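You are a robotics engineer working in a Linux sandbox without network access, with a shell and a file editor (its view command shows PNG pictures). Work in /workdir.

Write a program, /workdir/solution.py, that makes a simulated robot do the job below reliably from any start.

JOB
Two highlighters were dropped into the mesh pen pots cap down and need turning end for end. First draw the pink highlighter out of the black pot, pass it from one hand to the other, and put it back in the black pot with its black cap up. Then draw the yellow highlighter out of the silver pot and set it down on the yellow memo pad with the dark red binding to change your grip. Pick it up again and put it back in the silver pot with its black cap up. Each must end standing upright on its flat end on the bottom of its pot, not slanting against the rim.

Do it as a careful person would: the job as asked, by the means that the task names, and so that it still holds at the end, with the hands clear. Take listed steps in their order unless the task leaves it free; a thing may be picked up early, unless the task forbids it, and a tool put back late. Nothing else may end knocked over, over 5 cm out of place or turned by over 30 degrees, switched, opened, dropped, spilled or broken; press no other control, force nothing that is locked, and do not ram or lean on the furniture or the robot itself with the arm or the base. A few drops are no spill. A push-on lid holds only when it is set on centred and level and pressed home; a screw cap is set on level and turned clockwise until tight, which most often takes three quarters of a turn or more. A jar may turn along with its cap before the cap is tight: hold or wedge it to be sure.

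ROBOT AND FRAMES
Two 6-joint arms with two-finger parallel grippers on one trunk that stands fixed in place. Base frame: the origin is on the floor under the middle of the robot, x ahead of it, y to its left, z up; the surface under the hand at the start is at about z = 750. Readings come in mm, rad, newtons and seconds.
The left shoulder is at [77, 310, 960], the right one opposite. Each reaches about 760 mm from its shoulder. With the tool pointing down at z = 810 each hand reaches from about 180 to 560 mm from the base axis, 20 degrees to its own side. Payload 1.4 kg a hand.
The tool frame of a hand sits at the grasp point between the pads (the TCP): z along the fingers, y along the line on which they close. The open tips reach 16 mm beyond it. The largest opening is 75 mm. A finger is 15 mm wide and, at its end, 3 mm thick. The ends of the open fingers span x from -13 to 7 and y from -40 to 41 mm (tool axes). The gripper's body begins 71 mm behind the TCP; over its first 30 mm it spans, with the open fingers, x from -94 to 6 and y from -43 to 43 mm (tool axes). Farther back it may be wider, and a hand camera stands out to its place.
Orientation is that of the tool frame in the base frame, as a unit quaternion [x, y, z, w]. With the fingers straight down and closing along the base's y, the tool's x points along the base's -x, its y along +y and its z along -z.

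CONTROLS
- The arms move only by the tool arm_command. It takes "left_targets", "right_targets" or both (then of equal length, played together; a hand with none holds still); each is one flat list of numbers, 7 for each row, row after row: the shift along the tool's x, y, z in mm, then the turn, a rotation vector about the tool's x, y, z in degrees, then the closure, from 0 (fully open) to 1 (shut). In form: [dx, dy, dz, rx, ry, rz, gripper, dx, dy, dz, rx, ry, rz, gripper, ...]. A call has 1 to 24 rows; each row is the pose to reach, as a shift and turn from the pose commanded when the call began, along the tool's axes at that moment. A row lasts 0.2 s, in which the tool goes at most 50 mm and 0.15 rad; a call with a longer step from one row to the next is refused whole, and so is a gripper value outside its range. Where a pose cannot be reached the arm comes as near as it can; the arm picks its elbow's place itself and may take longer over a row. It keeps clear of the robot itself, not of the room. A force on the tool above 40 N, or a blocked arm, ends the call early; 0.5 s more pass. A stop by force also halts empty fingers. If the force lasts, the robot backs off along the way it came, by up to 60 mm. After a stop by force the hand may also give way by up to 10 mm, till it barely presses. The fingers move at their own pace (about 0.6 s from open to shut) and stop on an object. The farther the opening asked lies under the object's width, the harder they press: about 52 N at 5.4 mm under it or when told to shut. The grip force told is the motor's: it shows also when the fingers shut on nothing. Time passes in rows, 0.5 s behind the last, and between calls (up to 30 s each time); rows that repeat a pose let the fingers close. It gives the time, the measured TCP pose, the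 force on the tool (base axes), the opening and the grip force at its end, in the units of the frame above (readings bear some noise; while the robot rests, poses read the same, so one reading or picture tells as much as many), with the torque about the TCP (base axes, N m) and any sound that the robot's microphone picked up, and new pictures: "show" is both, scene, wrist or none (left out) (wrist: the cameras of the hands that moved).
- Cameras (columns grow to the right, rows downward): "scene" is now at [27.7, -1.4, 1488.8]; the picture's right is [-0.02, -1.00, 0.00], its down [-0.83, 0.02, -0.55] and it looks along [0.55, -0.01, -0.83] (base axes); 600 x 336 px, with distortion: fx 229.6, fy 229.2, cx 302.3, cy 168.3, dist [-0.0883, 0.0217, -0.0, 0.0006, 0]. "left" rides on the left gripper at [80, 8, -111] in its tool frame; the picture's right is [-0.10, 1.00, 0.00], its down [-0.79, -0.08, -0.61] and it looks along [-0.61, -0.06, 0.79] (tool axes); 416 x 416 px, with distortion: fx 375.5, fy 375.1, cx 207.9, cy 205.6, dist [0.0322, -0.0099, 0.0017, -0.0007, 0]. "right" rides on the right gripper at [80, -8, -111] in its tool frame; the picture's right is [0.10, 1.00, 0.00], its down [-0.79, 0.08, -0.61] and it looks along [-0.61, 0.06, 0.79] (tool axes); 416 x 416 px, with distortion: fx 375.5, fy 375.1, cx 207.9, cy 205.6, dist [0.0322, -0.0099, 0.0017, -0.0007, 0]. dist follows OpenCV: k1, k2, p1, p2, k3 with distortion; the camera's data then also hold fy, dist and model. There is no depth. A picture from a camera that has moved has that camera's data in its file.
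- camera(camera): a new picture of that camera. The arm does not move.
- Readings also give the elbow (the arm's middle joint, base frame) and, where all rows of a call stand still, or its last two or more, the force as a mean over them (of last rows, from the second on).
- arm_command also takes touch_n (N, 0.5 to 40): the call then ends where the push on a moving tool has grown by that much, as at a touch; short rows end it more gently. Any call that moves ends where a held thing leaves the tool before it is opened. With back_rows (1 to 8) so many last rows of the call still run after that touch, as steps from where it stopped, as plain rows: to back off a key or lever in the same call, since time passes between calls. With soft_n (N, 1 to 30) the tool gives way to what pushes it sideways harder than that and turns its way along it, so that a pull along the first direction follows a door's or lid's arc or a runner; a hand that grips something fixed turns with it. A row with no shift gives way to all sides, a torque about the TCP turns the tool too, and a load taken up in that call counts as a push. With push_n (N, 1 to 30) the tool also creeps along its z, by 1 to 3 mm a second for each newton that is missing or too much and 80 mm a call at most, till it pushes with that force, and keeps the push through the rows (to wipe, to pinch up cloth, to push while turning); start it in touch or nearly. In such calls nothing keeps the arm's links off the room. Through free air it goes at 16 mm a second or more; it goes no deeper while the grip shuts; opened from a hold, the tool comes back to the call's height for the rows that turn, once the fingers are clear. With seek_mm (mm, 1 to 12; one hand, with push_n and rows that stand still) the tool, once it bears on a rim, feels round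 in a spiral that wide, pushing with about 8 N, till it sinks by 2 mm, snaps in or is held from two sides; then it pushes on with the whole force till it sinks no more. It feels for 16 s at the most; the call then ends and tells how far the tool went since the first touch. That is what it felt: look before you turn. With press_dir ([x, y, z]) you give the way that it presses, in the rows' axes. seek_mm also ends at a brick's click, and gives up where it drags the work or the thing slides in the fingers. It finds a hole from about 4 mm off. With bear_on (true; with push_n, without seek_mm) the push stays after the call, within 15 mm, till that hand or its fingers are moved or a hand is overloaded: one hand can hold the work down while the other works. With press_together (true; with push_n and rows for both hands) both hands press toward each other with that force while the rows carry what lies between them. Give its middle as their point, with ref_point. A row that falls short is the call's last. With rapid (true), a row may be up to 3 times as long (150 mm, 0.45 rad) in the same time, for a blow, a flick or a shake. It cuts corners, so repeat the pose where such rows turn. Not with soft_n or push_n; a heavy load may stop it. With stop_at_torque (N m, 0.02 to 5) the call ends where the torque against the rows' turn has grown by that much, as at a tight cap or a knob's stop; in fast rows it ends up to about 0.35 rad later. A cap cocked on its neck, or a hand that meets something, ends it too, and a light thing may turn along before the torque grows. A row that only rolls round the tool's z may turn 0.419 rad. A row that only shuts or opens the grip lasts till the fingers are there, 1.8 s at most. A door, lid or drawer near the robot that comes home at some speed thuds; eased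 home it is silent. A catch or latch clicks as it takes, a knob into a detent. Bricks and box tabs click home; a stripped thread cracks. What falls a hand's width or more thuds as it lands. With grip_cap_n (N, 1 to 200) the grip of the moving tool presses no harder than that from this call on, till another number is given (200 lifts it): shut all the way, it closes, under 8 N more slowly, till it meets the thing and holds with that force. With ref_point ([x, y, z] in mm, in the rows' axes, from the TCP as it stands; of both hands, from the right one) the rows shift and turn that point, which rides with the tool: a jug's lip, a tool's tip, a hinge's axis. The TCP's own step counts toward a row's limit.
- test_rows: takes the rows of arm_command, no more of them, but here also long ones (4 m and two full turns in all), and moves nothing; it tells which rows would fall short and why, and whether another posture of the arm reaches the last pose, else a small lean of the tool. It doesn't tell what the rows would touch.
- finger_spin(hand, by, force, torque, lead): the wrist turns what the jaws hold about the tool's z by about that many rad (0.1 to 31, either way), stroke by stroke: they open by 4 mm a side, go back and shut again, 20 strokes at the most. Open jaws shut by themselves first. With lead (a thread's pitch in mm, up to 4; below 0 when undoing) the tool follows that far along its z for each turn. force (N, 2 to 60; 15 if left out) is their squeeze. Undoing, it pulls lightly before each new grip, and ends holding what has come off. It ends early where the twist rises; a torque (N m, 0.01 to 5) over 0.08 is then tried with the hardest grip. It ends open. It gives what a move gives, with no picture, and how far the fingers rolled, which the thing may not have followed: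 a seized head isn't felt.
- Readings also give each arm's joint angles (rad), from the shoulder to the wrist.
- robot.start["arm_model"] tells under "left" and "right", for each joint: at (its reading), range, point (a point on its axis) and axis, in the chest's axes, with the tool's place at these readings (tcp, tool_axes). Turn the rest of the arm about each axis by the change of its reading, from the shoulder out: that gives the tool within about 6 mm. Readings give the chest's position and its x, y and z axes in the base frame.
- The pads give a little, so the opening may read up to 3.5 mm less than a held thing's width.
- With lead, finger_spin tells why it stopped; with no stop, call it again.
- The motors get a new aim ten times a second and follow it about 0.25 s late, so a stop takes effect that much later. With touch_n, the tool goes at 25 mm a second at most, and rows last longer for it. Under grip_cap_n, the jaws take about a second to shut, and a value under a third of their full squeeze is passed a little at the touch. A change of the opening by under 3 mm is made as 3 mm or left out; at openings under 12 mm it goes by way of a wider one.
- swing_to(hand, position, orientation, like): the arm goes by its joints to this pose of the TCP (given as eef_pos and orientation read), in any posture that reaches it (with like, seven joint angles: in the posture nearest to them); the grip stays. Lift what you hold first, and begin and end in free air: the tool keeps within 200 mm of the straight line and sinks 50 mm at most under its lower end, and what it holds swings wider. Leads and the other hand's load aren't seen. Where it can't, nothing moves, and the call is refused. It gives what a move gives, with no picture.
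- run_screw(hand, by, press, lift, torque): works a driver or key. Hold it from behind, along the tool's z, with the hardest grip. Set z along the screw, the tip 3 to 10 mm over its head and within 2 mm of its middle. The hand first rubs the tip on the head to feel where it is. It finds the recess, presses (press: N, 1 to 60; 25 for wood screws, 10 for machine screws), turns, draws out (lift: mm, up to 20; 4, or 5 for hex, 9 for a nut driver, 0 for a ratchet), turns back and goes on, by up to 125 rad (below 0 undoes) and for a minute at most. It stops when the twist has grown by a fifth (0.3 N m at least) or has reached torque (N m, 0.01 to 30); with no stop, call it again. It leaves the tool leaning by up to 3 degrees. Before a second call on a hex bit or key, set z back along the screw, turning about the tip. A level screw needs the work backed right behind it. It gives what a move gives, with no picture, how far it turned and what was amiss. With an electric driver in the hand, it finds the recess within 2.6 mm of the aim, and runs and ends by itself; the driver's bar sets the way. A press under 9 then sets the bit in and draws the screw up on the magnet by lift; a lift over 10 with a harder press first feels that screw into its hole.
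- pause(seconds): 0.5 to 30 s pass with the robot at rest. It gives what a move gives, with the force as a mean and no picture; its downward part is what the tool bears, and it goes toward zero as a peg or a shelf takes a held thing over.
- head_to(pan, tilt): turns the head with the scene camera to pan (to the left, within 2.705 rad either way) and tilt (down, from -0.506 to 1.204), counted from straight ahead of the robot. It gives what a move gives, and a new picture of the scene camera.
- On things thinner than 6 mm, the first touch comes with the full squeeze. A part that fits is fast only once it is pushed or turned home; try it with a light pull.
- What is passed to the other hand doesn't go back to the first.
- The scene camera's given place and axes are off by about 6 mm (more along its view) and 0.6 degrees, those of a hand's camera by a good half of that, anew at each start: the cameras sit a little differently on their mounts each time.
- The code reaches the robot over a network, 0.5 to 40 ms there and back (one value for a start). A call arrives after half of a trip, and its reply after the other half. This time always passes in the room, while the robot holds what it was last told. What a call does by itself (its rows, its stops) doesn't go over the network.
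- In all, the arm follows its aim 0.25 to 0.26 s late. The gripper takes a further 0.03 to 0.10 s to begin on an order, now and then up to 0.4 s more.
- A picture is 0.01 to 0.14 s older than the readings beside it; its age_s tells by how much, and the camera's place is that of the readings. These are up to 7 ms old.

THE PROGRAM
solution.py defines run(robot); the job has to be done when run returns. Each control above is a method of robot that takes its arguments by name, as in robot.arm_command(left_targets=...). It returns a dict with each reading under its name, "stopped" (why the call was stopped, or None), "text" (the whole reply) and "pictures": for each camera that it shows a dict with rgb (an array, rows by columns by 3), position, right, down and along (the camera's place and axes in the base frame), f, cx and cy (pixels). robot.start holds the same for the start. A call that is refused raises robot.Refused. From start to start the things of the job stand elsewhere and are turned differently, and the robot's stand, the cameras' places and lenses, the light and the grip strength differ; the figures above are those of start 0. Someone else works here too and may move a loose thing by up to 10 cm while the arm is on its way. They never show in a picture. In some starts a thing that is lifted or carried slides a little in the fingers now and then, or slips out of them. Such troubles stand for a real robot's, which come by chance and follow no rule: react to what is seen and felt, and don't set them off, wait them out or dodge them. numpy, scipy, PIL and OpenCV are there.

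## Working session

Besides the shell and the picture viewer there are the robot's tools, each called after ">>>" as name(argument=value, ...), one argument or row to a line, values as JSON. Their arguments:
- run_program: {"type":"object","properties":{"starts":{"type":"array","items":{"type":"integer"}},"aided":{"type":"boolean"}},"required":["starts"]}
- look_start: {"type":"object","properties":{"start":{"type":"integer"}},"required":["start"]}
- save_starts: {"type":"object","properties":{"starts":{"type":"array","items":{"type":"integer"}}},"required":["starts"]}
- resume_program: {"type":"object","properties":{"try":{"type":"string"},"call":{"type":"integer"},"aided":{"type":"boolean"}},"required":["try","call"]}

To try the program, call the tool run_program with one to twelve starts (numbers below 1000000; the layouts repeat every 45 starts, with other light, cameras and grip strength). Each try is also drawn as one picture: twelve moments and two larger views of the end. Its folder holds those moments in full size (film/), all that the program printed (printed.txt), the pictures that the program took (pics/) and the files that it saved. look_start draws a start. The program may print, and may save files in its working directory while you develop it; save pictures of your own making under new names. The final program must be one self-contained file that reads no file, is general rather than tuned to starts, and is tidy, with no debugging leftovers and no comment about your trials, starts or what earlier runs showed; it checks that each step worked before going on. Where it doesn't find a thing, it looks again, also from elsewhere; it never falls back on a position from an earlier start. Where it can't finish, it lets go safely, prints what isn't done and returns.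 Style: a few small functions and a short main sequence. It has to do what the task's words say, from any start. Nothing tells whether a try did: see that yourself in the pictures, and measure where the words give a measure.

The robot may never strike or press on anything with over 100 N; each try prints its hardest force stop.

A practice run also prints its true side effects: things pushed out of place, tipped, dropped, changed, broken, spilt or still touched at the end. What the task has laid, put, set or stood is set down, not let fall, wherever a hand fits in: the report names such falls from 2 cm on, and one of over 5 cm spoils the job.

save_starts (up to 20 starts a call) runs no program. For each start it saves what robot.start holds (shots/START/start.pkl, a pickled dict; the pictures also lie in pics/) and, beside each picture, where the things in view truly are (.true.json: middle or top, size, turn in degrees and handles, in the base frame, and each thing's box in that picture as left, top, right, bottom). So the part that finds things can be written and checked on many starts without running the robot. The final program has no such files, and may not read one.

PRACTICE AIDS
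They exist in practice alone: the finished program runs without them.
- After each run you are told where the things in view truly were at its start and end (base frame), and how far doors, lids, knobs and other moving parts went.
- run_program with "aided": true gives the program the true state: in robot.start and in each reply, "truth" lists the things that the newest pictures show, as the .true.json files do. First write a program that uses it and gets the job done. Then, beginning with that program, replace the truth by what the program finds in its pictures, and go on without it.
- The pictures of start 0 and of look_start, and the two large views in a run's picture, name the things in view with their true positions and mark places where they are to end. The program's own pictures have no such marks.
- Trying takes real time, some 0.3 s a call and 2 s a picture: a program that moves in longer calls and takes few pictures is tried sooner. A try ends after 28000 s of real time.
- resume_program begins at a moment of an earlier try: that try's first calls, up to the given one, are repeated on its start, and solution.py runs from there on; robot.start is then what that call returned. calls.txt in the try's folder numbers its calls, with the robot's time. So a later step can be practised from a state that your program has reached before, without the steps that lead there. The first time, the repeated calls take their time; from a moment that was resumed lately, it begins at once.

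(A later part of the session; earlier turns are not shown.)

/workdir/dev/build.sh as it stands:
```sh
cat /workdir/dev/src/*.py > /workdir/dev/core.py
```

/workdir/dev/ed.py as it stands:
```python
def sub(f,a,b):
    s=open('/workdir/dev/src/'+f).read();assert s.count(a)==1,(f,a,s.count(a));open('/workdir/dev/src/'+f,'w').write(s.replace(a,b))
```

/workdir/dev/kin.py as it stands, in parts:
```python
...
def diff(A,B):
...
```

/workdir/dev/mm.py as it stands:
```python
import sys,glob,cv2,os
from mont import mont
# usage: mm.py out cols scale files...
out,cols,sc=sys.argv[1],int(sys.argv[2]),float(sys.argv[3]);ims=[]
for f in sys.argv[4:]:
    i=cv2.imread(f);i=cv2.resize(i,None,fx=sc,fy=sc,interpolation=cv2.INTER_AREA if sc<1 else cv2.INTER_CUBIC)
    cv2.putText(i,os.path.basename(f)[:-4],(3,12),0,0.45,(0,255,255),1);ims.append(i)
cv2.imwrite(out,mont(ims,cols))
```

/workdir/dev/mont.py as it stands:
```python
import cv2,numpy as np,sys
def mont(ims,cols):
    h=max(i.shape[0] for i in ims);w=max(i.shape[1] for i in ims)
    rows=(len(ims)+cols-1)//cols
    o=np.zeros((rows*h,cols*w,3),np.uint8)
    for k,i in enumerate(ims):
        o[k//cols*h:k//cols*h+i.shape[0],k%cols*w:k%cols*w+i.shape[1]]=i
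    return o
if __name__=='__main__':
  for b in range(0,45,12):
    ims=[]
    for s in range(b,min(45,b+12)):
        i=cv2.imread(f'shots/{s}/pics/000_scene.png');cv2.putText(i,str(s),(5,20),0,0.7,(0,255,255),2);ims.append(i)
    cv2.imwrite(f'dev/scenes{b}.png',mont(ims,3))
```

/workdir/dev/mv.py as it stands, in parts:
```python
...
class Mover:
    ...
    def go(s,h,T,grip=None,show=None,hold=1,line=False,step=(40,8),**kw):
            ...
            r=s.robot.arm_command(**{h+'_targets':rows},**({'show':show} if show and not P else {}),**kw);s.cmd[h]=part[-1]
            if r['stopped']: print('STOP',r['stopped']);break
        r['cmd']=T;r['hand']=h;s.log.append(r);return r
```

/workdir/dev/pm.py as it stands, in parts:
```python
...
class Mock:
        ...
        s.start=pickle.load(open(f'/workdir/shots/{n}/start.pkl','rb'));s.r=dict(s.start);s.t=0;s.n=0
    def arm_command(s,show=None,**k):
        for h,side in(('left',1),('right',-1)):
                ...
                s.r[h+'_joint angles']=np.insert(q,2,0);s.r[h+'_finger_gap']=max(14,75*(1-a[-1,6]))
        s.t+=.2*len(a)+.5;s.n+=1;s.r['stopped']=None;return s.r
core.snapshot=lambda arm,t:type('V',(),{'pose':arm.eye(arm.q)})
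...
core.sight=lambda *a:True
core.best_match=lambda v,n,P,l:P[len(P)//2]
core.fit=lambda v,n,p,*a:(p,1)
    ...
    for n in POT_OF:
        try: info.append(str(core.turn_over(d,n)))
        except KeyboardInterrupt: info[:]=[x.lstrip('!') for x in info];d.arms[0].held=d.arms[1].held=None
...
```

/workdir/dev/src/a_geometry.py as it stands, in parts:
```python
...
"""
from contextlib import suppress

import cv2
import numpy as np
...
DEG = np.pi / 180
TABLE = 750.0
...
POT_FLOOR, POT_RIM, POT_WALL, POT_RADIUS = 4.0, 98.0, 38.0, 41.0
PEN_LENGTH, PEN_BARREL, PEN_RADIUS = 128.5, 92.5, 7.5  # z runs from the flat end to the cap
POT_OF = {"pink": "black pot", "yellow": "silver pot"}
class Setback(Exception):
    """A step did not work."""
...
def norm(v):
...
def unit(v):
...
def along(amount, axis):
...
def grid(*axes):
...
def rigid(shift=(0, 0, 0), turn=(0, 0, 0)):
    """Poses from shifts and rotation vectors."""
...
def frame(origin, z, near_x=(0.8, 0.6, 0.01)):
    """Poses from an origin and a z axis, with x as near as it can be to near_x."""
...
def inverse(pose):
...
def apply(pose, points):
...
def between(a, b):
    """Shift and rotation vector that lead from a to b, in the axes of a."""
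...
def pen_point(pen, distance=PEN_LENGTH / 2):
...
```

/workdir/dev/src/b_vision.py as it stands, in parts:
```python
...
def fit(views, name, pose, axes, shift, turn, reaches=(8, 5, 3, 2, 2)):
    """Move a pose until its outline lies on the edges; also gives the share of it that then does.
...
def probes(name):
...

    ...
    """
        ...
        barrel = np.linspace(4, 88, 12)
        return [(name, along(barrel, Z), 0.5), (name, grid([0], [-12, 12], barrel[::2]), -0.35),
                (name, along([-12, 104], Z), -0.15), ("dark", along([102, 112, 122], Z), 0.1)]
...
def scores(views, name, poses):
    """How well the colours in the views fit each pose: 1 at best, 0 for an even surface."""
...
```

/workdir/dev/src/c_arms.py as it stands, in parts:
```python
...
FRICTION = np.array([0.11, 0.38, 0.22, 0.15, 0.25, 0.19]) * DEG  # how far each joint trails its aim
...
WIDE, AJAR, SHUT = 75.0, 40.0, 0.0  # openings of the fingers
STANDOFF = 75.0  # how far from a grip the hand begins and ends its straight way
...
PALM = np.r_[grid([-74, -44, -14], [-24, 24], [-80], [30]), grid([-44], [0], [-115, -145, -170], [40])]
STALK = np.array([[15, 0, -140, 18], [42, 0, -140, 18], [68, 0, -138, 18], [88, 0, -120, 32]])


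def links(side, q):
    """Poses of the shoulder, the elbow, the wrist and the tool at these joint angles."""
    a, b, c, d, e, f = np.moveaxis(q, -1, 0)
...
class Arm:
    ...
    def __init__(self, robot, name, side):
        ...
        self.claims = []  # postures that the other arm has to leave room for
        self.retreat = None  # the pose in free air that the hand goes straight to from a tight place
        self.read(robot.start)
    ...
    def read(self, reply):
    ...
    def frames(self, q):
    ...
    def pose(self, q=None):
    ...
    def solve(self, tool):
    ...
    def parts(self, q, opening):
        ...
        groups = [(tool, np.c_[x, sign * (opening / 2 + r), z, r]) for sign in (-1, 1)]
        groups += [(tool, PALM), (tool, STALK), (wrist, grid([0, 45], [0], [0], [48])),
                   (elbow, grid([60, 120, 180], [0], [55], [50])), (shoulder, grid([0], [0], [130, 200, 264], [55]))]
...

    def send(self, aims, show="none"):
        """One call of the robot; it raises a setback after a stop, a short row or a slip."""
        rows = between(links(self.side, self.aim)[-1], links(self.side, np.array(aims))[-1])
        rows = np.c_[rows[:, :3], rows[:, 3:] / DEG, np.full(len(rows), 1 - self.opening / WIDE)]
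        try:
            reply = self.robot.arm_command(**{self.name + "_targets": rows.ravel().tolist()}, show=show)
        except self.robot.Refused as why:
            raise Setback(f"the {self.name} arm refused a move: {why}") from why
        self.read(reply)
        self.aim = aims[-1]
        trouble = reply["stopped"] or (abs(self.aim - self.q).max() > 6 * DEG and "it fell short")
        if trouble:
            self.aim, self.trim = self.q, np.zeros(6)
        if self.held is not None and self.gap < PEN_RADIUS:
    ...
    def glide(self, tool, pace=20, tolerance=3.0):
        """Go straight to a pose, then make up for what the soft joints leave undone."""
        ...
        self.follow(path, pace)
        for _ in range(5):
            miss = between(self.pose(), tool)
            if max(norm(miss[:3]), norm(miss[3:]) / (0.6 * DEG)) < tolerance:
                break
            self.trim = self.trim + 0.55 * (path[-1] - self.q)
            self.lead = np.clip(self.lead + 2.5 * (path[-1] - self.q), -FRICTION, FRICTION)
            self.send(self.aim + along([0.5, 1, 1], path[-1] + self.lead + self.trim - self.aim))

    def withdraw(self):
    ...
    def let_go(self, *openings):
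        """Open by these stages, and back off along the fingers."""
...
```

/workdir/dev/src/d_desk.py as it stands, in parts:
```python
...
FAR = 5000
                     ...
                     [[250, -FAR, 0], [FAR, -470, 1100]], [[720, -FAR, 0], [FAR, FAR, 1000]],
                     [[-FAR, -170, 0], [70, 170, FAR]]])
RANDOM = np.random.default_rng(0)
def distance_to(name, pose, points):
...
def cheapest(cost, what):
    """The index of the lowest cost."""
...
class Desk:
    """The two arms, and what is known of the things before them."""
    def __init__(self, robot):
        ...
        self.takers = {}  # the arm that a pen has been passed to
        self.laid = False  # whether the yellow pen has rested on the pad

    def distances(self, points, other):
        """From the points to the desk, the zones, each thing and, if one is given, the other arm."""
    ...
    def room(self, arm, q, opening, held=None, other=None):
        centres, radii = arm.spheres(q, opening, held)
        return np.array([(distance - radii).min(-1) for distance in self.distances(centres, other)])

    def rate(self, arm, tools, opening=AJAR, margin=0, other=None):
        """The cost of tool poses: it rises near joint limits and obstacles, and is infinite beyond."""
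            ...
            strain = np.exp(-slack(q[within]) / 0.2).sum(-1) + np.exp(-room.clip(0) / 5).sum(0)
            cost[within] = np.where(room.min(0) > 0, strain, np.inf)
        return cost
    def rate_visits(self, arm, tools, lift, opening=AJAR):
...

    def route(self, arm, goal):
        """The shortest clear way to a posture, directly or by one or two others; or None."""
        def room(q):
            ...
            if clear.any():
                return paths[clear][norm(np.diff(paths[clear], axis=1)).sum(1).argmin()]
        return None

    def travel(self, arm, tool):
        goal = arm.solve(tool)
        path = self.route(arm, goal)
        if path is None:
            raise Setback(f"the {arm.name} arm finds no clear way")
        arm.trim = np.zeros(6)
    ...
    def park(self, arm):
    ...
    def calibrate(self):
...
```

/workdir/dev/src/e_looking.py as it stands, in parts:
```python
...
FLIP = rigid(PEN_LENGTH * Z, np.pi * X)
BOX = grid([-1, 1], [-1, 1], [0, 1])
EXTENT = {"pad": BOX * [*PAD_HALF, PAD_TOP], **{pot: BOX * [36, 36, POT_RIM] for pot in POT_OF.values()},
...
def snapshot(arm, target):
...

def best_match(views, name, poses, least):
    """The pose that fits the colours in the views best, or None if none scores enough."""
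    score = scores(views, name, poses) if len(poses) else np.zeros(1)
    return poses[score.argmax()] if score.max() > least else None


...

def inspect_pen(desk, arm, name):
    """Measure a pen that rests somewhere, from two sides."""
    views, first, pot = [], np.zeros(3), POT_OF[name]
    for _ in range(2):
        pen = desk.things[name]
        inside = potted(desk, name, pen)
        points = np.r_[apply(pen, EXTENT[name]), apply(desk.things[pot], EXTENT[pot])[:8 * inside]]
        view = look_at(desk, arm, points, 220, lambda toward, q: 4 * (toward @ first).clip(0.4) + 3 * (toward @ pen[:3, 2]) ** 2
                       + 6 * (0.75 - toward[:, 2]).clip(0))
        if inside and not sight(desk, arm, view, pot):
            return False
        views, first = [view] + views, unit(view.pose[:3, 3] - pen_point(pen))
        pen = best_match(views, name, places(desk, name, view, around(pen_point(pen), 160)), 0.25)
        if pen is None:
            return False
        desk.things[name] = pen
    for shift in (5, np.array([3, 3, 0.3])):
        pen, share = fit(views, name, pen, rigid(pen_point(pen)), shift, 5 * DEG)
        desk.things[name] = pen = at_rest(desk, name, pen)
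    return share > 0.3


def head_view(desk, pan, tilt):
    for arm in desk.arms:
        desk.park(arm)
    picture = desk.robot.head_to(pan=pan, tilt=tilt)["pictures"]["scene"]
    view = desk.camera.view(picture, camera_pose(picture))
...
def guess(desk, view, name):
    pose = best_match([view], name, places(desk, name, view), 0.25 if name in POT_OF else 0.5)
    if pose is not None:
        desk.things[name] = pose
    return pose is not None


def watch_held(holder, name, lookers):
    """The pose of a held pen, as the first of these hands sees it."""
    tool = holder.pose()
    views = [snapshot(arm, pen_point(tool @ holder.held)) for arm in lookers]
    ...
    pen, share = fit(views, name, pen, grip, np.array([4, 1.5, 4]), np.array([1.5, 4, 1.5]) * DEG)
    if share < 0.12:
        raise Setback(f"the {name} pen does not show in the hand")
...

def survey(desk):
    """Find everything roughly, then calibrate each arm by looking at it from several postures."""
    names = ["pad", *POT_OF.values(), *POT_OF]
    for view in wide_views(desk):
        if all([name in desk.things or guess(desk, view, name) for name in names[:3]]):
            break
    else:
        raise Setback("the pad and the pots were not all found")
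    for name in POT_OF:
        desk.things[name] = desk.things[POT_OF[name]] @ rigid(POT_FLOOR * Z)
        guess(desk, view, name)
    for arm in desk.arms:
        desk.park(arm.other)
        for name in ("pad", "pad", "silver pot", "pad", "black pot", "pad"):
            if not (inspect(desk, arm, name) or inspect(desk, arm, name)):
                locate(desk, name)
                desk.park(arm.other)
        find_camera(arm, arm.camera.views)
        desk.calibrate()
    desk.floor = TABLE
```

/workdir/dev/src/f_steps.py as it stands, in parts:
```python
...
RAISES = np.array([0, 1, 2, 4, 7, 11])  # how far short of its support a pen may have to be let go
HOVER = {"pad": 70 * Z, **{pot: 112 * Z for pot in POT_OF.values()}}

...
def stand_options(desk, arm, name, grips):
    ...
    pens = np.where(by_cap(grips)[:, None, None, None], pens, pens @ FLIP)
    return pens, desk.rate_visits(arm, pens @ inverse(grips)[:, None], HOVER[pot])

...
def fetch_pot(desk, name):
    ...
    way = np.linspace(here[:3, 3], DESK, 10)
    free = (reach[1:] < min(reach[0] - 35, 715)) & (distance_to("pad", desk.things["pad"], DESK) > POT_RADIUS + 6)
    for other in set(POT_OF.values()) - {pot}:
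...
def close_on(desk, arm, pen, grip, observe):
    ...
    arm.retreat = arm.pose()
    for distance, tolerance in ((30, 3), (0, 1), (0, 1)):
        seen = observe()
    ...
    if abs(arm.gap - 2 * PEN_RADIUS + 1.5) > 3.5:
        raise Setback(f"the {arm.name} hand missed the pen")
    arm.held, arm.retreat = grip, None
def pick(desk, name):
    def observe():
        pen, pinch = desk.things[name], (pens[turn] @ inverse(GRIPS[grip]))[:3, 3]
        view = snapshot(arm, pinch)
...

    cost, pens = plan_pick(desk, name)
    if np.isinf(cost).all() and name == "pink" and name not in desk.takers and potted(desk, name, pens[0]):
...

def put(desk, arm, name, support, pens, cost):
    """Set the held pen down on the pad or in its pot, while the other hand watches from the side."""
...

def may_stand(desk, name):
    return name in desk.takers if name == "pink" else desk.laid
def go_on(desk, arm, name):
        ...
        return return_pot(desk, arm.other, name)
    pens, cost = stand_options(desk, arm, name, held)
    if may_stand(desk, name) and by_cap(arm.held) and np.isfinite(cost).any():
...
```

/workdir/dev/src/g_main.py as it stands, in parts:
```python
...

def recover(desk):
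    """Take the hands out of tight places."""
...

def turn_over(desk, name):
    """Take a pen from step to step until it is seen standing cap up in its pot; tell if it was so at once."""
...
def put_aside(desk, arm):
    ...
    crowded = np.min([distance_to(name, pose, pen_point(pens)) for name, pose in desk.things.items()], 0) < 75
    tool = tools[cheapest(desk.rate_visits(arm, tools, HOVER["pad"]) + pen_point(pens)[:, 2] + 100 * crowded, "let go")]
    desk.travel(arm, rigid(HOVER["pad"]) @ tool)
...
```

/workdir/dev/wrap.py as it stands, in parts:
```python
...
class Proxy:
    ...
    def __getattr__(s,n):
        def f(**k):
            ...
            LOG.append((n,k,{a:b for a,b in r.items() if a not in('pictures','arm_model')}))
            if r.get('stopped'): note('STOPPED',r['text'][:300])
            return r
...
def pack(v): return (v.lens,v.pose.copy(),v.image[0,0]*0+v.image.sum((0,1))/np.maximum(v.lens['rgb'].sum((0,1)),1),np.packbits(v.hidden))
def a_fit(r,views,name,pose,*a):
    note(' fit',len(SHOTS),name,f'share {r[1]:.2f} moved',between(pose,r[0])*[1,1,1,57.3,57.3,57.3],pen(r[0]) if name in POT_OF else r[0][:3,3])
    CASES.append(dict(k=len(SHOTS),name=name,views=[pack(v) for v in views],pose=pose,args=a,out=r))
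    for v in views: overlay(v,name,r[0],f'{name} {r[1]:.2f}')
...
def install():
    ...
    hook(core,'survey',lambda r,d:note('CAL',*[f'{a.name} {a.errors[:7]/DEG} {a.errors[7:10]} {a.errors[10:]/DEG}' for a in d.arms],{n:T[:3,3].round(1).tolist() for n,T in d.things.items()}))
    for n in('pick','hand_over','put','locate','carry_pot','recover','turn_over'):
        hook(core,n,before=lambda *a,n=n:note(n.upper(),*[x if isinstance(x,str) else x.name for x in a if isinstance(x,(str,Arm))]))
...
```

```bash
cd /workdir/dev; grep -E "silver pot share|match" ../runs/013_start9/trace.txt | sed 's/  */ /g' | cut -c1-150;  R=../runs/013_start8/ov; S=../runs/013_start9/ov; python3 mm.py z.png 4 0.5 $R/0{44,45}.jpg $S/0{42,69}.jpg
```

```text
[3 5s] match yellow 0.38 
[9 18s] fit 2 silver pot share 0.38 moved [-5.4 1.8 5.5 -0.7 1.1 -0.1] [564.6 -48.2 755.5]
[11 20s] fit 3 silver pot share 0.43 moved [ 1.3 -3.8 0.8 0. 1.2 -0.1] [566.3 -53.8 750.8]
[25 48s] fit 10 silver pot share 0.59 moved [ 4.3 5.1 -5. -0.2 0.4 0. ] [559.3 -69.9 745. ]
[103 173s] fit 41 silver pot share 0.62 moved [-2. -2. -0.4 -0. 0.4 -0.1] [553. -67. 749.6]
[105 177s] fit 42 silver pot share 0.49 moved [ 2.2 -2.4 -0.2 -0.5 0.8 -0.1] [552.2 -67.4 749.8]
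[178 296s] fit 69 silver pot share 0.60 moved [-1.9 -2.1 -0.3 -0.4 0.3 0. ] [553.1 -67.1 749.7]
[182 304s] fit 70 silver pot share 0.66 moved [-3.3 -0.8 -0.3 -0.2 0.4 0.1] [551.7 -65.8 749.7]
[201 329s] fit 75 silver pot share 0.65 moved [-1.9 -2.5 -0.5 -0.4 0.3 -0.1] [553.1 -67.5 749.5]
[203 334s] fit 76 silver pot share 0.48 moved [ 3.3 -3.5 -1.2 -0.4 0.5 -0. ] [553.3 -68.5 748.8]
```

View /workdir/dev/z.png

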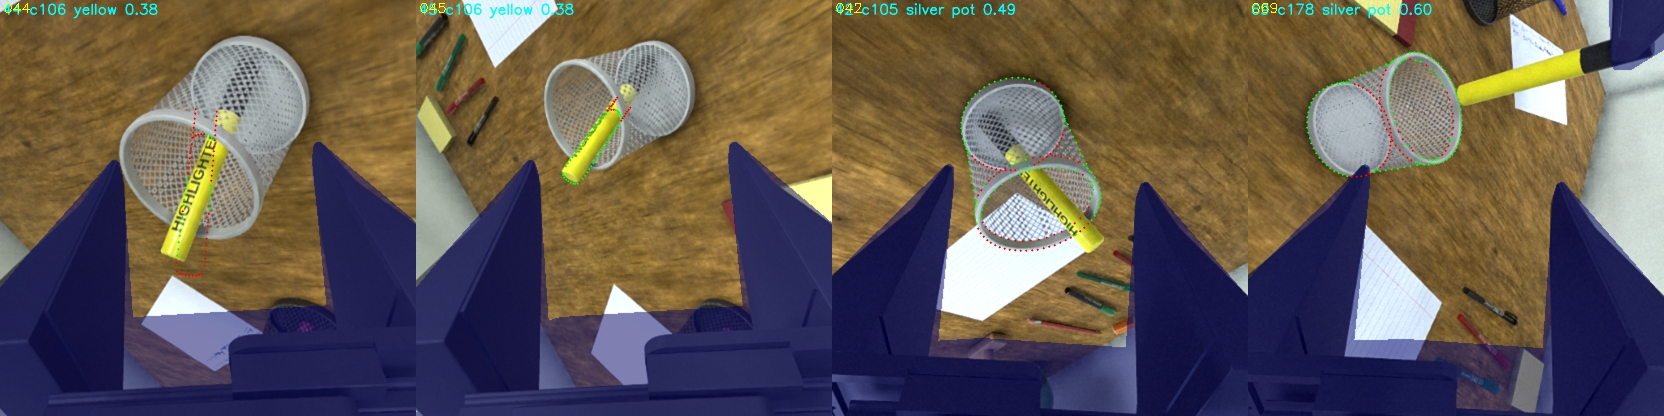

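```bash
cd /workdir/dev; python3 - <<'E'
from ed import sub
# ---- arms
sub('c_arms.py','''[88, 0, -120, 32]])
''','''[88, 0, -120, 32]])
WRIST = np.array([[0, 0, 0, 48], [45, 0, 0, 48], [74, 0, 75, 45]])
LIGHT = np.array([1, 0, 0, 1, 1, 1])  # the joints that bear little weight; the others move in jerks
MM_AND_DEGREES = np.repeat([1, 1 / DEG], 3)
''')
sub('c_arms.py','(wrist, grid([0, 45], [0], [0], [48])),','(wrist, WRIST),')
sub('c_arms.py','''        self.retreat = None  # the pose''','''        self.shunned = []  # postures in which something went wrong
        self.retreat = None  # the pose''')
sub('c_arms.py','''    def send(self, aims, show="none"):
        """One call of the robot; it raises a setback after a stop, a short row or a slip."""
        rows = between(links(self.side, self.aim)[-1], links(self.side, np.array(aims))[-1])
        rows = np.c_[rows[:, :3], rows[:, 3:] / DEG, np.full(len(rows), 1 - self.opening / WIDE)]
        try:
            reply = self.robot.arm_command(**{self.name + "_targets": rows.ravel().tolist()}, show=show)
        except self.robot.Refused as why:
            raise Setback(f"the {self.name} arm refused a move: {why}") from why
        self.read(reply)
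        self.aim = aims[-1]
        trouble = reply["stopped"] or (abs(self.aim - self.q).max() > 6 * DEG and "it fell short")
        if trouble:
''','''    def self_room(self, q):
        """How far the hand stays from its own shoulder and upper arm."""
        shoulder, _, _, tool = self.frames(q)
        hand = np.r_[PALM, STALK, [[0, 0, 0, 30]]]
        local = apply(inverse(shoulder) @ tool, hand[:, :3])
        return (norm(local - along(local[..., 2].clip(-100, 264), Z)) - hand[:, 3] - 70).min(-1)

    def call(self, control, aims, **options):
        rows = between(links(self.side, self.aim)[-1], links(self.side, np.array(aims))[-1]) * MM_AND_DEGREES
        rows = np.c_[rows, np.full(len(rows), 1 - self.opening / WIDE)]
        try:
            return control(**{self.name + "_targets": rows.ravel().tolist()}, **options)
        except self.robot.Refused as why:
            raise Setback(f"the {self.name} arm refused a move: {why}") from why

    def allows(self, path):
        return "fall short" not in self.call(self.robot.test_rows, path[::-2][::-1])["text"]

    def send(self, aims, show="none"):
        """One move of the arm; it raises a setback after a stop, a short row or a slip."""
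        reply = self.call(self.robot.arm_command, aims, show=show)
        self.read(reply)
        self.aim = aims[-1]
        short = "out of reach" in reply["text"] or abs(self.aim - self.q).max() > 10 * DEG
        trouble = reply["stopped"] or short and "it fell short"
        if trouble:
''')
sub('c_arms.py','''        for _ in range(5):
            miss = between(self.pose(), tool)
            if max(norm(miss[:3]), norm(miss[3:]) / (0.6 * DEG)) < tolerance:
                break
            self.trim = self.trim + 0.55 * (path[-1] - self.q)
            self.lead = np.clip(self.lead + 2.5 * (path[-1] - self.q), -FRICTION, FRICTION)
            self.send(self.aim + along([0.5, 1, 1], path[-1] + self.lead + self.trim - self.aim))
''','''        for _ in range(6):
            miss = between(self.pose(), tool) * MM_AND_DEGREES
            if norm(miss) < tolerance:
                break
            jacobian = (between(self.pose(), self.pose(self.q + np.diag(LIGHT) / 1e3)) * MM_AND_DEGREES).T * 1e3
            step = np.linalg.pinv(jacobian, 1e-6) @ miss
            if norm(miss - jacobian @ step) > 0.85 * tolerance:
                step = 0.7 * (path[-1] - self.q)
                self.trim = self.trim + 0.8 * step
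            before, self.lead = self.lead, np.clip(self.lead + 3 * step, -FRICTION, FRICTION)
            self.send(self.aim + along([0.5, 1, 1], 0.8 * step + self.lead - before))
''')
# ---- desk
sub('d_desk.py','[[-FAR, -170, 0], [70, 170, FAR]]])','[[-FAR, -170, 0], [70, 170, FAR]], [[-FAR, -170, 0], [120, 170, 1100]]])')
sub('d_desk.py','''        return np.array([(distance - radii).min(-1) for distance in self.distances(centres, other)])''',
'''        return np.array([arm.self_room(q)] + [(distance - radii).min(-1) for distance in self.distances(centres, other)])''')
sub('d_desk.py','''            cost[within] = np.where''','''            strain += sum(6 * np.exp(-(norm(q[within] - posture) / 0.2) ** 2) for posture in arm.shunned)
            cost[within] = np.where''')
sub('d_desk.py','''    def route(self, arm, goal):
        """The shortest clear way to a posture, directly or by one or two others; or None."""''','''    def routes(self, arm, goal):
        """Clear ways to a posture: first the direct one, then wider and wider detours."""''')
sub('d_desk.py','''                return paths[clear][norm(np.diff(paths[clear], axis=1)).sum(1).argmin()]
        return None

    def travel(self, arm, tool):
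        goal = arm.solve(tool)
        path = self.route(arm, goal)
        if path is None:
''','''                yield paths[clear][norm(np.diff(paths[clear], axis=1)).sum(1).argmin()]

    def travel(self, arm, tool):
        goal = arm.solve(tool)
        path = next(filter(arm.allows, self.routes(arm, goal)), None)
        if path is None:
            arm.shunned.append(goal)
''')
# ---- looking
sub('e_looking.py','''def best_match(views, name, poses, least):
    """The pose that fits the colours in the views best, or None if none scores enough."""
    score = scores(views, name, poses) if len(poses) else np.zeros(1)
    return poses[score.argmax()] if score.max() > least else None
''','''def matches(views, name, poses, least):
    """The poses that fit the colours in the views well enough: the best first, and no two alike."""
    score = scores(views, name, poses) if len(poses) else np.zeros(1)
    ends = apply(poses, along([0, PEN_LENGTH], Z))
    while score.max() > least:
        best = score.argmax()
        yield poses[best]
        score[norm(ends - ends[best]).max(1) < 12] = 0


def best_match(views, name, poses, least):
    return next(matches(views, name, poses, least), None)
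''')
s=open('src/e_looking.py').read();a=s.index('def inspect_pen');b=s.index('def head_view')
sub('e_looking.py',s[a:b],'''def inspect_pen(desk, arm, name):
    """Measure a pen that rests somewhere, and what it rests on, from two sides."""
    def shun(toward, q):
        axis = pen[:3, 2]
        twins = sum((unit(np.cross(toward, axis)) @ unit(np.cross(view.pose[:3, 3] - pen_point(pen), axis))) ** 2 for view in views)
        return 6 * np.clip(twins, 0.4, 1) + 3 * (toward @ axis) ** 2 + 6 * (0.75 - toward[:, 2]).clip(0)

    views, pot = [], POT_OF[name]
    for _ in range(2):
        pen = desk.things[name]
        inside = potted(desk, name, pen)
        points = np.r_[apply(pen, EXTENT[name]), apply(desk.things[pot], EXTENT[pot])[:8 * inside]]
        views.insert(0, look_at(desk, arm, points, 220, shun))
        if inside and not sight(desk, arm, views[0], pot):
            return False
        starts = islice(matches(views, name, places(desk, name, views[0], around(pen_point(pen), 160)), 0.25), 6)
        fits = [fit(views, name, start, rigid(pen_point(start)), np.array([4, 4, 0.5]), 4 * DEG) for start in starts]
        if not fits:
            return False
        desk.things[name] = pen = max(fits, key=lambda result: result[1])[0]
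    pen, share = fit(views, name, at_rest(desk, name, pen), rigid(pen_point(pen)), np.array([3, 3, 0.5]), 4 * DEG)
    desk.things[name] = at_rest(desk, name, pen)
    return share > 0.4


''')
sub('e_looking.py','''    if pose is not None:
        desk.things[name] = pose
    return pose is not None
''','''    if pose is not None and (name not in desk.things or name in POT_OF or norm((desk.things[name] - pose)[:3, 3]) > 30):
        desk.things[name] = pose
    return pose is not None


def watch_resting(view, name, pen, pinch):
    """Correct the pose of a resting pen, across the line of sight of the hand that reaches for it."""
    sight_line = frame(pinch, pinch - view.pose[:3, 3], pen[:3, 2])
    shifts = grid(np.linspace(-6, 6, 5), np.linspace(-10, 10, 21), [0])
    poses = rigid(shifts @ sight_line[:3, :3].T) @ pen
    score = scores([view], name, poses) - 0.005 * norm(shifts)
    seen, share = fit([view], name, poses[score.argmax()], sight_line, np.array([3, 2, 0.3]), 0.3 * DEG, CLOSE_UP)
    rival = best_match([view], name, rigid(grid(*[np.linspace(-100, 100, 51)] * 2, [0])) @ pen, -1)
    rival, rival_share = fit([view], name, rival, rigid(pinch), np.array([10, 10, 0.3]), 0.3 * DEG, CLOSE_UP)
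    if score.max() < 0.08 or rival_share > share + 0.08 and norm(pen_point(rival - seen)) > 20:
        raise Setback(f"the {name} pen is not where it was")
    return seen if share > 0.08 else pen
''')
s=open('src/e_looking.py').read();a=s.index('    tool = holder.pose()');b=s.index('    if share < 0.12')
sub('e_looking.py',s[a:b],'''    views = [snapshot(arm, pen_point(holder.pose() @ holder.held)) for arm in lookers]
    pen, grip = holder.pose() @ holder.held, holder.pose() @ rigid(8 * Z)
    changes = grid(np.linspace(-50, 50, 41) * DEG, np.linspace(-24, 24, 17), [-3, 0, 3])
    poses = grip @ rigid(along(changes[:, 2], Y), along(changes[:, 0], Y)) @ inverse(grip) @ pen @ rigid(along(changes[:, 1], Z))
    slid = poses[np.argmax(scores(views, name, poses) - abs(changes) @ [0.1, 0.002, 0.005])]
    fits = [fit(views, name, start, grip, np.array([3, 1.5, 3]), np.array([1.5, 3, 1.5]) * DEG, CLOSE_UP) for start in (pen, slid)]
    pen, share = fits[int(fits[1][1] > fits[0][1] + 0.06)]
''')
sub('e_looking.py','''BOX = grid''','''CLOSE_UP = (18, 12, 8, 5, 3, 2, 2)  # how many pixels to search for edges, step by step, in near views
BOX = grid''')
s=open('src/e_looking.py').read();a=s.index('def survey')
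sub('e_looking.py',s[a:],'''def survey(desk):
    """Find everything roughly, then calibrate each arm by looking at it from several postures."""
    for view in wide_views(desk):
        if all([name in desk.things or guess(desk, view, name) for name in ("pad", *POT_OF.values())]):
            break
    else:
        raise Setback("the pad and the pots were not all found")
    for name in POT_OF:
        desk.things[name] = desk.things[POT_OF[name]] @ rigid(POT_FLOOR * Z)
        guess(desk, view, name)
    for arm in desk.arms:
        taken = sum(looker is arm for _, looker, _, _ in desk.sightings)
        for name in ("pad", "pad", "silver pot", "pad", "black pot", "pad")[min(taken, 5):]:
            desk.park(arm.other)
            if not (inspect(desk, arm, name) or inspect(desk, arm, name)):
                locate(desk, name)
        find_camera(arm, arm.camera.views)
        desk.calibrate()
    desk.floor = TABLE
''')
sub('a_geometry.py','from contextlib import suppress\n','from contextlib import suppress\nfrom itertools import islice\n')
sub('b_vision.py','return [(name, along(barrel, Z), 0.5),','return [(name, grid([0], [-3.5, 0, 3.5], barrel), 0.5),')
# ---- steps
s=open('src/f_steps.py').read();a=s.index('        pen, pinch = desk.things[name], (pens');b=s.index('    cost, pens = plan_pick')
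sub('f_steps.py',s[a:b],'''        pinch = (pens[turn] @ inverse(GRIPS[grip]))[:3, 3]
        desk.things[name] = watch_resting(snapshot(arm, pinch), name, desk.things[name], pinch)
        return desk.things[name]

''')
sub('f_steps.py','((30, 3), (0, 1), (0, 1))','((30, 3), (0, 1.5), (0, 1.3))')
sub('f_steps.py','''        raise Setback(f"the {arm.name} hand missed the pen")''','''        arm.shunned.append(arm.q)
        raise Setback(f"the {arm.name} hand missed the pen")''')
s=open('src/f_steps.py').read();a=s.index('def put(');b=s.index('def may_stand')
sub('f_steps.py',s[a:b],'''def lower(desk, arm, name, pen, hover, lookers):
    """Bring the held pen down from above into this pose, however it sits in the fingers."""
    def goal():
        tools = rigid(along(RAISES, Z)) @ pen @ inverse(arm.held)
        return tools[cheapest(desk.rate(arm, tools) + RAISES, f"set the {name} pen down")]

    watch_held(arm, name, lookers)
    arm.retreat = rigid(hover) @ goal()
    arm.glide(arm.retreat, 20, 5)
    for _ in range(3):
        tool = goal()
        arm.glide(rigid(8 * Z) @ tool, 20, 2)
        watch_held(arm, name, lookers)
        if norm(between(tool, goal())[3:]) < 2 * DEG:
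            break
    arm.glide(goal(), 2, 1.3)
    desk.things[name] = arm.pose() @ arm.held


def lay(desk, arm, name, pen):
    desk.park(arm.other)
    desk.travel(arm, rigid(OVER_PAD) @ pen @ inverse(arm.held))
    lower(desk, arm, name, pen, OVER_PAD, [arm])
    arm.let_go(21, AJAR)
    desk.put_on_pad = True


def stand(desk, arm, name, pen):
    """Stand the held pen in its pot, while the other hand watches from the side."""
    pot, helper, tool = POT_OF[name], arm.other, pen @ inverse(arm.held)
    planned_for = desk.things[pot]
    desk.park(helper)
    desk.travel(arm, rigid(OVER_POT) @ tool)
    arm.claims = list(arm.solve(np.array([tool, tool @ rigid(-STANDOFF * Z)])))
    points = np.r_[apply(planned_for, EXTENT[pot]), apply(rigid(OVER_POT) @ pen, EXTENT[name] * [0.5, 0.5, 0.8])]
    view = look_at(desk, helper, points, 240, lambda toward, q: 5 * (1 - abs(toward @ tool[:3, 1])))
    if not sight(desk, helper, view, pot):
        helper.shunned.append(helper.q)
        locate(desk, pot)
        raise Setback(f"the {pot} was not in sight")
    shift = (desk.things[pot] - planned_for)[:3, 3]
    if norm(shift) > 15:
        raise Setback(f"the {pot} has been moved")
    lower(desk, arm, name, rigid(shift) @ pen, OVER_POT, [arm, helper])
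    arm.let_go(AJAR + 15)


def put_aside(desk, arm):
    """Let go of a pen as low over a free part of the desk as the hand can bring it."""
    axes = unit(RANDOM.normal(size=(4000, 3)) * [1, 1, 0.4])
    feet = RANDOM.choice(DESK[(DESK[:, 0] > 280) & (DESK[:, 0] < 500) & (abs(DESK[:, 1]) < 220)], len(axes)) + PEN_RADIUS * Z
    pens = frame(feet + along(PEN_LENGTH * (axes[:, 2] < 0), -axes), axes, RANDOM.normal(size=axes.shape))
    tools, middles = pens @ inverse(arm.held), pen_point(pens)
    crowding = sum((90 - distance_to(name, pose, middles)).clip(0) for name, pose in desk.things.items())
    tool = tools[cheapest(desk.rate_visits(arm, tools, OVER_PAD) + middles[:, 2] + crowding, "let go")]
    desk.park(arm.other)
    desk.travel(arm, rigid(OVER_PAD) @ tool)
    arm.glide(tool, 8)
    arm.let_go(AJAR)


''')
s=open('src/f_steps.py').read();a=s.index('    pens, cost = stand_options(desk, arm, name, held)')
sub('f_steps.py',s[a:],'''    (upright, standing), (flat, laying) = stand_options(desk, arm, name, held), lay_options(desk, arm, name, held)
    can_stand = by_cap(arm.held) and np.isfinite(standing).any()
    passing = name == "pink" or desk.laid and not by_cap(arm.held)
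    if may_stand(desk, name) and can_stand:
        stand(desk, arm, name, upright[0, standing.argmin()])
    elif passing and name not in desk.takers and np.isfinite(stand_cost(desk, arm.other, name)).any():
        hand_over(desk, arm, name)
    elif np.isfinite(laying).any():
        lay(desk, arm, name, flat[0, laying.argmin()])
    elif np.isfinite(standing).any():
        stand(desk, arm, name, upright[0, standing.argmin()])
    else:
        put_aside(desk, arm)
''')
sub('f_steps.py','HOVER = {"pad": 70 * Z, **{pot: 112 * Z for pot in POT_OF.values()}}','OVER_PAD, OVER_POT = 70 * Z, 112 * Z  # from where a pen is lowered')
sub('f_steps.py','HOVER[pot])','OVER_POT)');sub('f_steps.py','HOVER["pad"])','OVER_PAD)')
sub('d_desk.py','''        self.laid = False''','''        self.put_on_pad = False  # whether a pen has just been let go over the pad
        self.laid = False''')
s=open('src/g_main.py').read();a=s.index('def turn_over')
sub('g_main.py',s[a:],'''def persist(desk, rounds, step, *args):
    """Repeat a step, whatever setbacks it meets, until it says that its work is done; give the count."""
    for count in range(rounds):
        try:
            if step(desk, *args):
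                return count
        except Setback as why:
            print(f"Setback: {why}")
            recover(desk)
    raise Setback("there were too many setbacks")


def advance(desk, name):
    """Take the next step with a pen; True once it is seen standing cap up in its pot."""
    for arm in desk.arms:
        if arm.held is not None:
            go_on(desk, arm, name)
            return False
    if desk.put_on_pad:
        locate(desk, "pad")
    locate(desk, name)
    if desk.put_on_pad and name == "yellow":
        desk.laid |= on_pad(desk, desk.things[name])
    desk.put_on_pad = False
    if may_stand(desk, name) and stands(desk, name):
        return True
    pick(desk, name)
    return False


def run(robot):
    desk, undone = Desk(robot), set(POT_OF)
    try:
        persist(desk, 5, survey)
        # Work on one pen can upset the other, so the job ends only on a pen that needs nothing more.
        for name in list(POT_OF) * 3:
            undone.add(name)
            steps = persist(desk, 30, advance, name)
            undone.remove(name)
            if steps == 0:
                break
        print("Both highlighters stand cap up in their pots.")
    except Setback as why:
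        print(f"Stopped, as {why}. Not turned over: the {' and the '.join(sorted(undone))} highlighter.")
    for arm in desk.arms:
        with suppress(Setback):
            if arm.held is not None:
                put_aside(desk, arm)
            desk.park(arm)
''')
sub('g_main.py','def recover(','''def on_pad(desk, pen):
    return distance_to("pad", desk.things["pad"], pen_point(pen)) < PEN_RADIUS + 2


def recover(''')
sub('e_looking.py','    desk.floor = TABLE\n','    desk.floor = TABLE\n    return True\n')
s=open('wrap.py').read()
s=s.replace("('pick','hand_over','put','locate','carry_pot','recover','turn_over')","('pick','hand_over','lay','stand','put_aside','locate','carry_pot','recover')")
s=s.replace("r['text'][:300])","r['stopped'])")
s=s.replace("def a_fit(r,views,name,pose,*a):\n","def a_fit(r,views,name,pose,*a):\n    if sys._getframe(2).f_code.co_name=='inspect_pen' and a[1][0]==4: return\n")
open('wrap.py','w').write(s)
s=open('pm.py').read()
s=s.replace("core.best_match=","core.watch_resting=lambda v,n,p,q:p\ncore.best_match=").replace("core.turn_over(d,n)","core.persist(d,30,core.advance,n)").replace("s.r['stopped']=None;","s.r['stopped']=None;s.r['text']='';")
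s=s.replace("    def arm_command","    def test_rows(s,**k): return {'text':''}\n    def arm_command")
open('pm.py','w').write(s)
E
sh build.sh; (OMP_NUM_THREADS=1 timeout 570 python3 pm.py $(seq 0 22) 2>&1 | cut -c1-200 > /tmp/a.txt &  OMP_NUM_THREADS=1 timeout 570 python3 pm.py $(seq 23 44) 2>&1 | cut -c1-200 > /tmp/b.txt; wait); cat /tmp/a.txt /tmp/b.txt | sed 's/ | / /g; s/t=.*//'
```

```text
0 574 grip 2.0 L75d pass 6.8 3 grip 21.0 R-75t grip 7.2 L-60t 4 
1 588 grip 1.4 L75d pass 6.7 3 grip 11.9 R-60t grip 4.9 L75t 4 
2 705 grip 6.9 L75d pass 13.8 3 grip 10.4 R-45t !Setback: the right arm finds no clear way grip 11.2 R-45t grip 11.8 R-45t grip 3.2 L60t 6 
3 755 bring 41.0 carry 0.9 bring 35.4 carry 0.8 carry 0.7 grip 6.0 R105t pass 6.7 7 grip 9.6 L105t grip 1.5 L60d 4 
4 634 grip 5.6 L-20t pass 9.7 3 grip 14.2 R60t grip 8.6 L-60t 4 
5 579 grip 2.6 L60d pass 7.9 3 grip 6.5 R90t grip 3.3 R60t 4 
6 650 grip 2.6 L75d pass 9.2 3 grip 11.3 R-45t grip 3.4 L60t 4 
7 632 grip 2.4 L60d pass 7.6 3 grip 11.1 R-60t grip 4.5 L75t 4 
8 787 bring 81.6 carry 0.8 grip 3.5 R60d pass 6.7 get 13.2 5 grip 8.6 L75t grip 3.5 L75t 4 
9 657 grip 2.3 L0t pass 6.4 3 grip 11.5 R75t grip 4.5 L60t 4 
10 643 grip 2.0 L75d pass 8.0 3 grip 13.2 L105t grip 6.2 R-45t 4 
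11 708 grip 2.9 R40d pass 6.9 3 grip 8.1 L105t grip 2.7 L75t 4 
12 733 grip 5.6 L75d pass 12.6 3 grip 6.4 L90t grip 2.6 L75t 4 
13 576 grip 1.2 L75d pass 6.7 3 grip 8.8 L90t grip 2.9 L75t 4 
14 522 grip 2.0 L0t pass 6.8 3 grip 13.8 R-45t grip 4.5 L60t 4 
15 633 grip 1.5 L90d pass 6.8 3 grip 9.3 L90t grip 2.8 L75t 4 
16 742 grip 5.3 R60d pass 6.8 3 grip 6.6 L105t grip 2.8 L60t 4 
17 657 grip 2.3 L75d pass 8.1 3 grip 9.1 R-60t grip 2.9 L75t 4 
18 655 grip 1.6 L75d pass 7.6 3 grip 10.8 R-75t grip 3.0 L60t 4 
19 631 grip 3.0 L75d pass 10.5 3 grip 11.7 R-60t grip 3.7 L60t 4 
20 629 grip 1.7 L75d pass 7.5 3 grip 11.0 R-45t grip 2.9 L75t 4 
21 704 grip 8.7 L60d pass 14.5 3 grip 9.1 L105t grip 4.2 L60t 4 
22 710 grip 5.7 L60d pass 9.8 3 grip 9.8 L90t grip 5.2 L75t 4 
23 571 grip 2.2 L0t pass 6.3 3 grip 9.9 R-45t grip 2.7 L60t 4 
24 657 grip 2.2 L0t pass 6.4 3 grip 7.1 L105t grip 2.8 L60t 4 
25 630 grip 4.9 L40d pass 8.8 3 grip 10.6 L105t grip 2.7 L60t 4 
26 625 grip 3.4 L0t pass 7.2 3 grip 12.2 R-75t grip 2.8 R60t 4 
27 657 grip 2.7 L0t pass 6.9 3 grip 9.3 R-45t grip 3.2 L75t 4 
28 740 grip 4.7 R60d pass 6.9 get 12.5 3 grip 8.6 L105t grip 2.5 L75t 4 
29 657 grip 1.4 L75d pass 8.2 3 grip 6.9 L105t grip 2.6 L60t 4 
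30 645 grip 2.4 L0t pass 6.8 3 grip 9.0 R-45t grip 2.7 L60t 4 
31 679 grip 2.7 L75d pass 9.2 3 grip 7.5 L105t grip 3.1 L75t 4 
32 763 grip 4.6 R60d pass 6.8 3 grip 8.9 L105t grip 1.4 L60d 4 
33 657 grip 2.9 L0t pass 6.8 3 grip 7.2 L105t grip 2.8 L75t 4 
34 750 grip 5.7 R60d pass 6.9 3 grip 23.5 R-45t grip 16.9 L-60t pass 5.4 5 
35 657 grip 1.6 L75d pass 7.4 3 grip 11.0 R-60t grip 4.2 L75t 4 
36 648 grip 3.1 R40d pass 7.2 3 grip 8.6 L90t grip 2.8 L75t 4 
37 552 grip 3.2 L40d pass 8.9 3 grip 7.9 R90t grip 1.7 R60d 4 
38 719 grip 5.4 L75d pass 12.6 3 grip 11.3 R-60t !Setback: the right arm finds no clear way grip 11.9 R-45t grip 2.9 L60t 5 
39 657 grip 2.1 L75d pass 7.7 3 grip 24.9 R-60t grip 16.7 L-60t pass 5.4 5 
40 676 grip 3.3 L0t pass 7.5 3 grip 9.3 L90t grip 6.5 R-60t 4 
41 747 bring 36.8 carry 0.7 bring 36.1 carry 0.6 bring 90.6 bring 39.1 carry 0.8 grip 2.7 R90d carry 1.2 pass 6.3 12 grip 7.6 L105t grip 2.8 L75t 4 
42 647 grip 1.5 L75d pass 7.6 3 grip 9.4 R-60t grip 2.9 L75t 4 
43 581 grip 2.8 L60d pass 7.7 3 grip 9.9 R-45t grip 3.2 L60t 4 
44 581 grip 3.2 L0t pass 7.2 3 grip 10.9 L-75t grip 4.1 R60t 4 
```

```bash
cd /workdir/dev; python3 - <<'E'
from ed import sub
sub('d_desk.py',', [[-FAR, -170, 0], [120, 170, 1100]]])','])')
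s=open('src/c_arms.py').read();a=s.index('    def self_room');b=s.index('    def call')
sub('c_arms.py',s[a:b],'''    def self_room(self, q):
        """How far the hand stays from the chest and from its own shoulder and upper arm."""
        shoulder, _, _, tool = self.frames(q)
        hand = np.r_[PALM, STALK, [[0, 0, 0, 30], [-44, 0, -220, 48]]]
        centres = apply(tool, hand[:, :3])
        local = apply(inverse(shoulder), centres)
        from_arm = norm(local - along(local[..., 2].clip(-100, 264), Z)) - 70
        return (np.minimum(from_arm, norm((abs(centres[..., :2]) - [120, 170]).clip(0))) - hand[:, 3]).min(-1)

''')
sub('f_steps.py','min(reach[0] - 35, 715)','min(reach[0] - 45, 690)')
E
sh build.sh; (OMP_NUM_THREADS=1 timeout 570 python3 pm.py $(seq 0 22) 2>&1 | cut -c1-200 > /tmp/a.txt &  OMP_NUM_THREADS=1 timeout 570 python3 pm.py $(seq 23 44) 2>&1 | cut -c1-200 > /tmp/b.txt; wait); cat /tmp/a.txt /tmp/b.txt | sed 's/ | / /g; s/t=.*//; s/grip //g' | paste - - 
```

```text
0 574 1.8 L75d pass 6.6 3 12.8 L105t 5.2 R-60t 4 	1 588 1.1 L75d pass 7.2 3 10.2 L105t 3.3 L75t 4 
2 705 1.3 L75d pass 7.1 3 9.0 R-60t 2.8 L75t 4 	3 755 6.4 L75d pass 11.5 3 6.1 L90t 2.8 L75t 4 
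4 634 2.1 L-20t pass 5.4 3 11.1 R-60t 4.4 L75t 4 	5 579 1.3 R90d pass 6.2 3 6.5 R90t 3.3 R60t 4 
6 650 1.1 L75d pass 7.0 3 9.1 R-60t 3.1 L60t 4 	7 632 2.0 L60d pass 6.4 3 8.2 L105d 2.7 L75t 4 
8 787 6.0 R75t pass 6.0 3 8.0 L75t 2.9 L75t 4 	9 657 1.9 L0t pass 5.9 3 10.5 L105t 2.9 L60d 4 
10 643 1.1 L75d pass 6.3 3 11.2 L105t 3.2 L75t 4 	11 708 2.2 R40d pass 6.7 3 6.3 L90t 3.2 L60t 4 
12 733 1.7 L75d pass 10.3 3 5.8 L90t 2.6 L75t 4 	13 576 1.0 L75d pass 6.9 3 5.9 L90t 2.8 L75t 4 
14 522 1.9 L0t pass 6.6 3 10.9 L60t 6.3 R-60t 4 	15 633 1.2 L90d pass 6.9 3 7.0 L75t 2.7 L75t 4 
16 742 2.1 R40d pass 7.3 3 5.4 L90t 2.8 L75t 4 	17 657 1.9 L75d pass 6.9 3 6.7 L105t 2.7 L75t 4 
18 655 1.1 L75d pass 6.6 3 10.2 R60t 4.7 R75t 4 	19 631 1.2 L75d pass 6.9 3 9.1 L105t 1.7 L75d 4 
20 629 1.1 L75d pass 6.8 3 7.8 R-60t 2.5 L60t 4 	21 704 2.1 L60d pass 9.0 3 6.5 L90t 3.4 L75t 4 
22 710 2.1 L60d pass 8.0 3 7.0 L90t 3.7 L75t 4 	23 571 2.0 R20t pass 6.6 3 8.3 L60t 4.0 L75t 4 
24 657 1.9 L0t pass 6.1 3 5.4 L90t 2.5 L60t 4 	25 630 2.3 R105d pass 8.0 3 9.1 L90t 2.7 L60t 4 
26 625 2.4 L0t pass 6.1 3 10.0 R60t 4.2 R75t 4 	27 657 1.9 L0t pass 6.2 3 6.3 L90t 3.0 L75t 4 
28 740 3.6 L75d pass 9.2 3 5.6 L90t 2.7 L60t 4 	29 657 1.1 L75d pass 6.5 3 6.3 L90t 2.9 L60t 4 
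30 645 1.8 L0t pass 6.0 3 6.3 L90t 2.7 L60t 4 	31 679 1.1 L75d pass 6.9 3 5.9 L90t 2.9 L75t 4 
32 763 3.9 R60d pass 6.6 3 6.5 L90t 2.7 L75t 4 	33 657 1.9 L0t pass 5.9 3 5.7 L90t 2.6 L75t 4 
34 750 2.0 R40d pass 6.9 get 12.7 3 21.7 R-45t 16.5 L-60t pass 5.6 5 	35 657 1.2 L75d 3 8.5 L105t 2.7 L60t 4 
36 648 1.9 R20t pass 6.1 3 7.2 L75t 2.6 L60t 4 	37 552 2.4 R75d pass 6.1 3 7.1 R90t 3.2 R60t 4 
38 719 1.3 L75d pass 7.0 3 9.7 L105t 2.7 L60t 4 	39 657 1.0 L75d pass 7.1 3 21.8 R-45t 16.5 L-60t pass 5.4 5 
40 676 1.9 L0t pass 6.3 3 6.1 L90t 2.9 L75t 4 	41 747 bring 58.6 carry 0.7 4.2 R105d pass 7.8 5 6.1 L90t 2.8 L75t 4 
42 647 1.1 L75d pass 6.6 3 6.9 L105t 2.8 L75t 4 	43 581 1.3 R90d pass 5.9 3 8.8 R-45t 2.6 L60t 4 
44 581 2.1 R90d pass 6.3 3 10.6 L75t 7.3 R-60t 4 	
```

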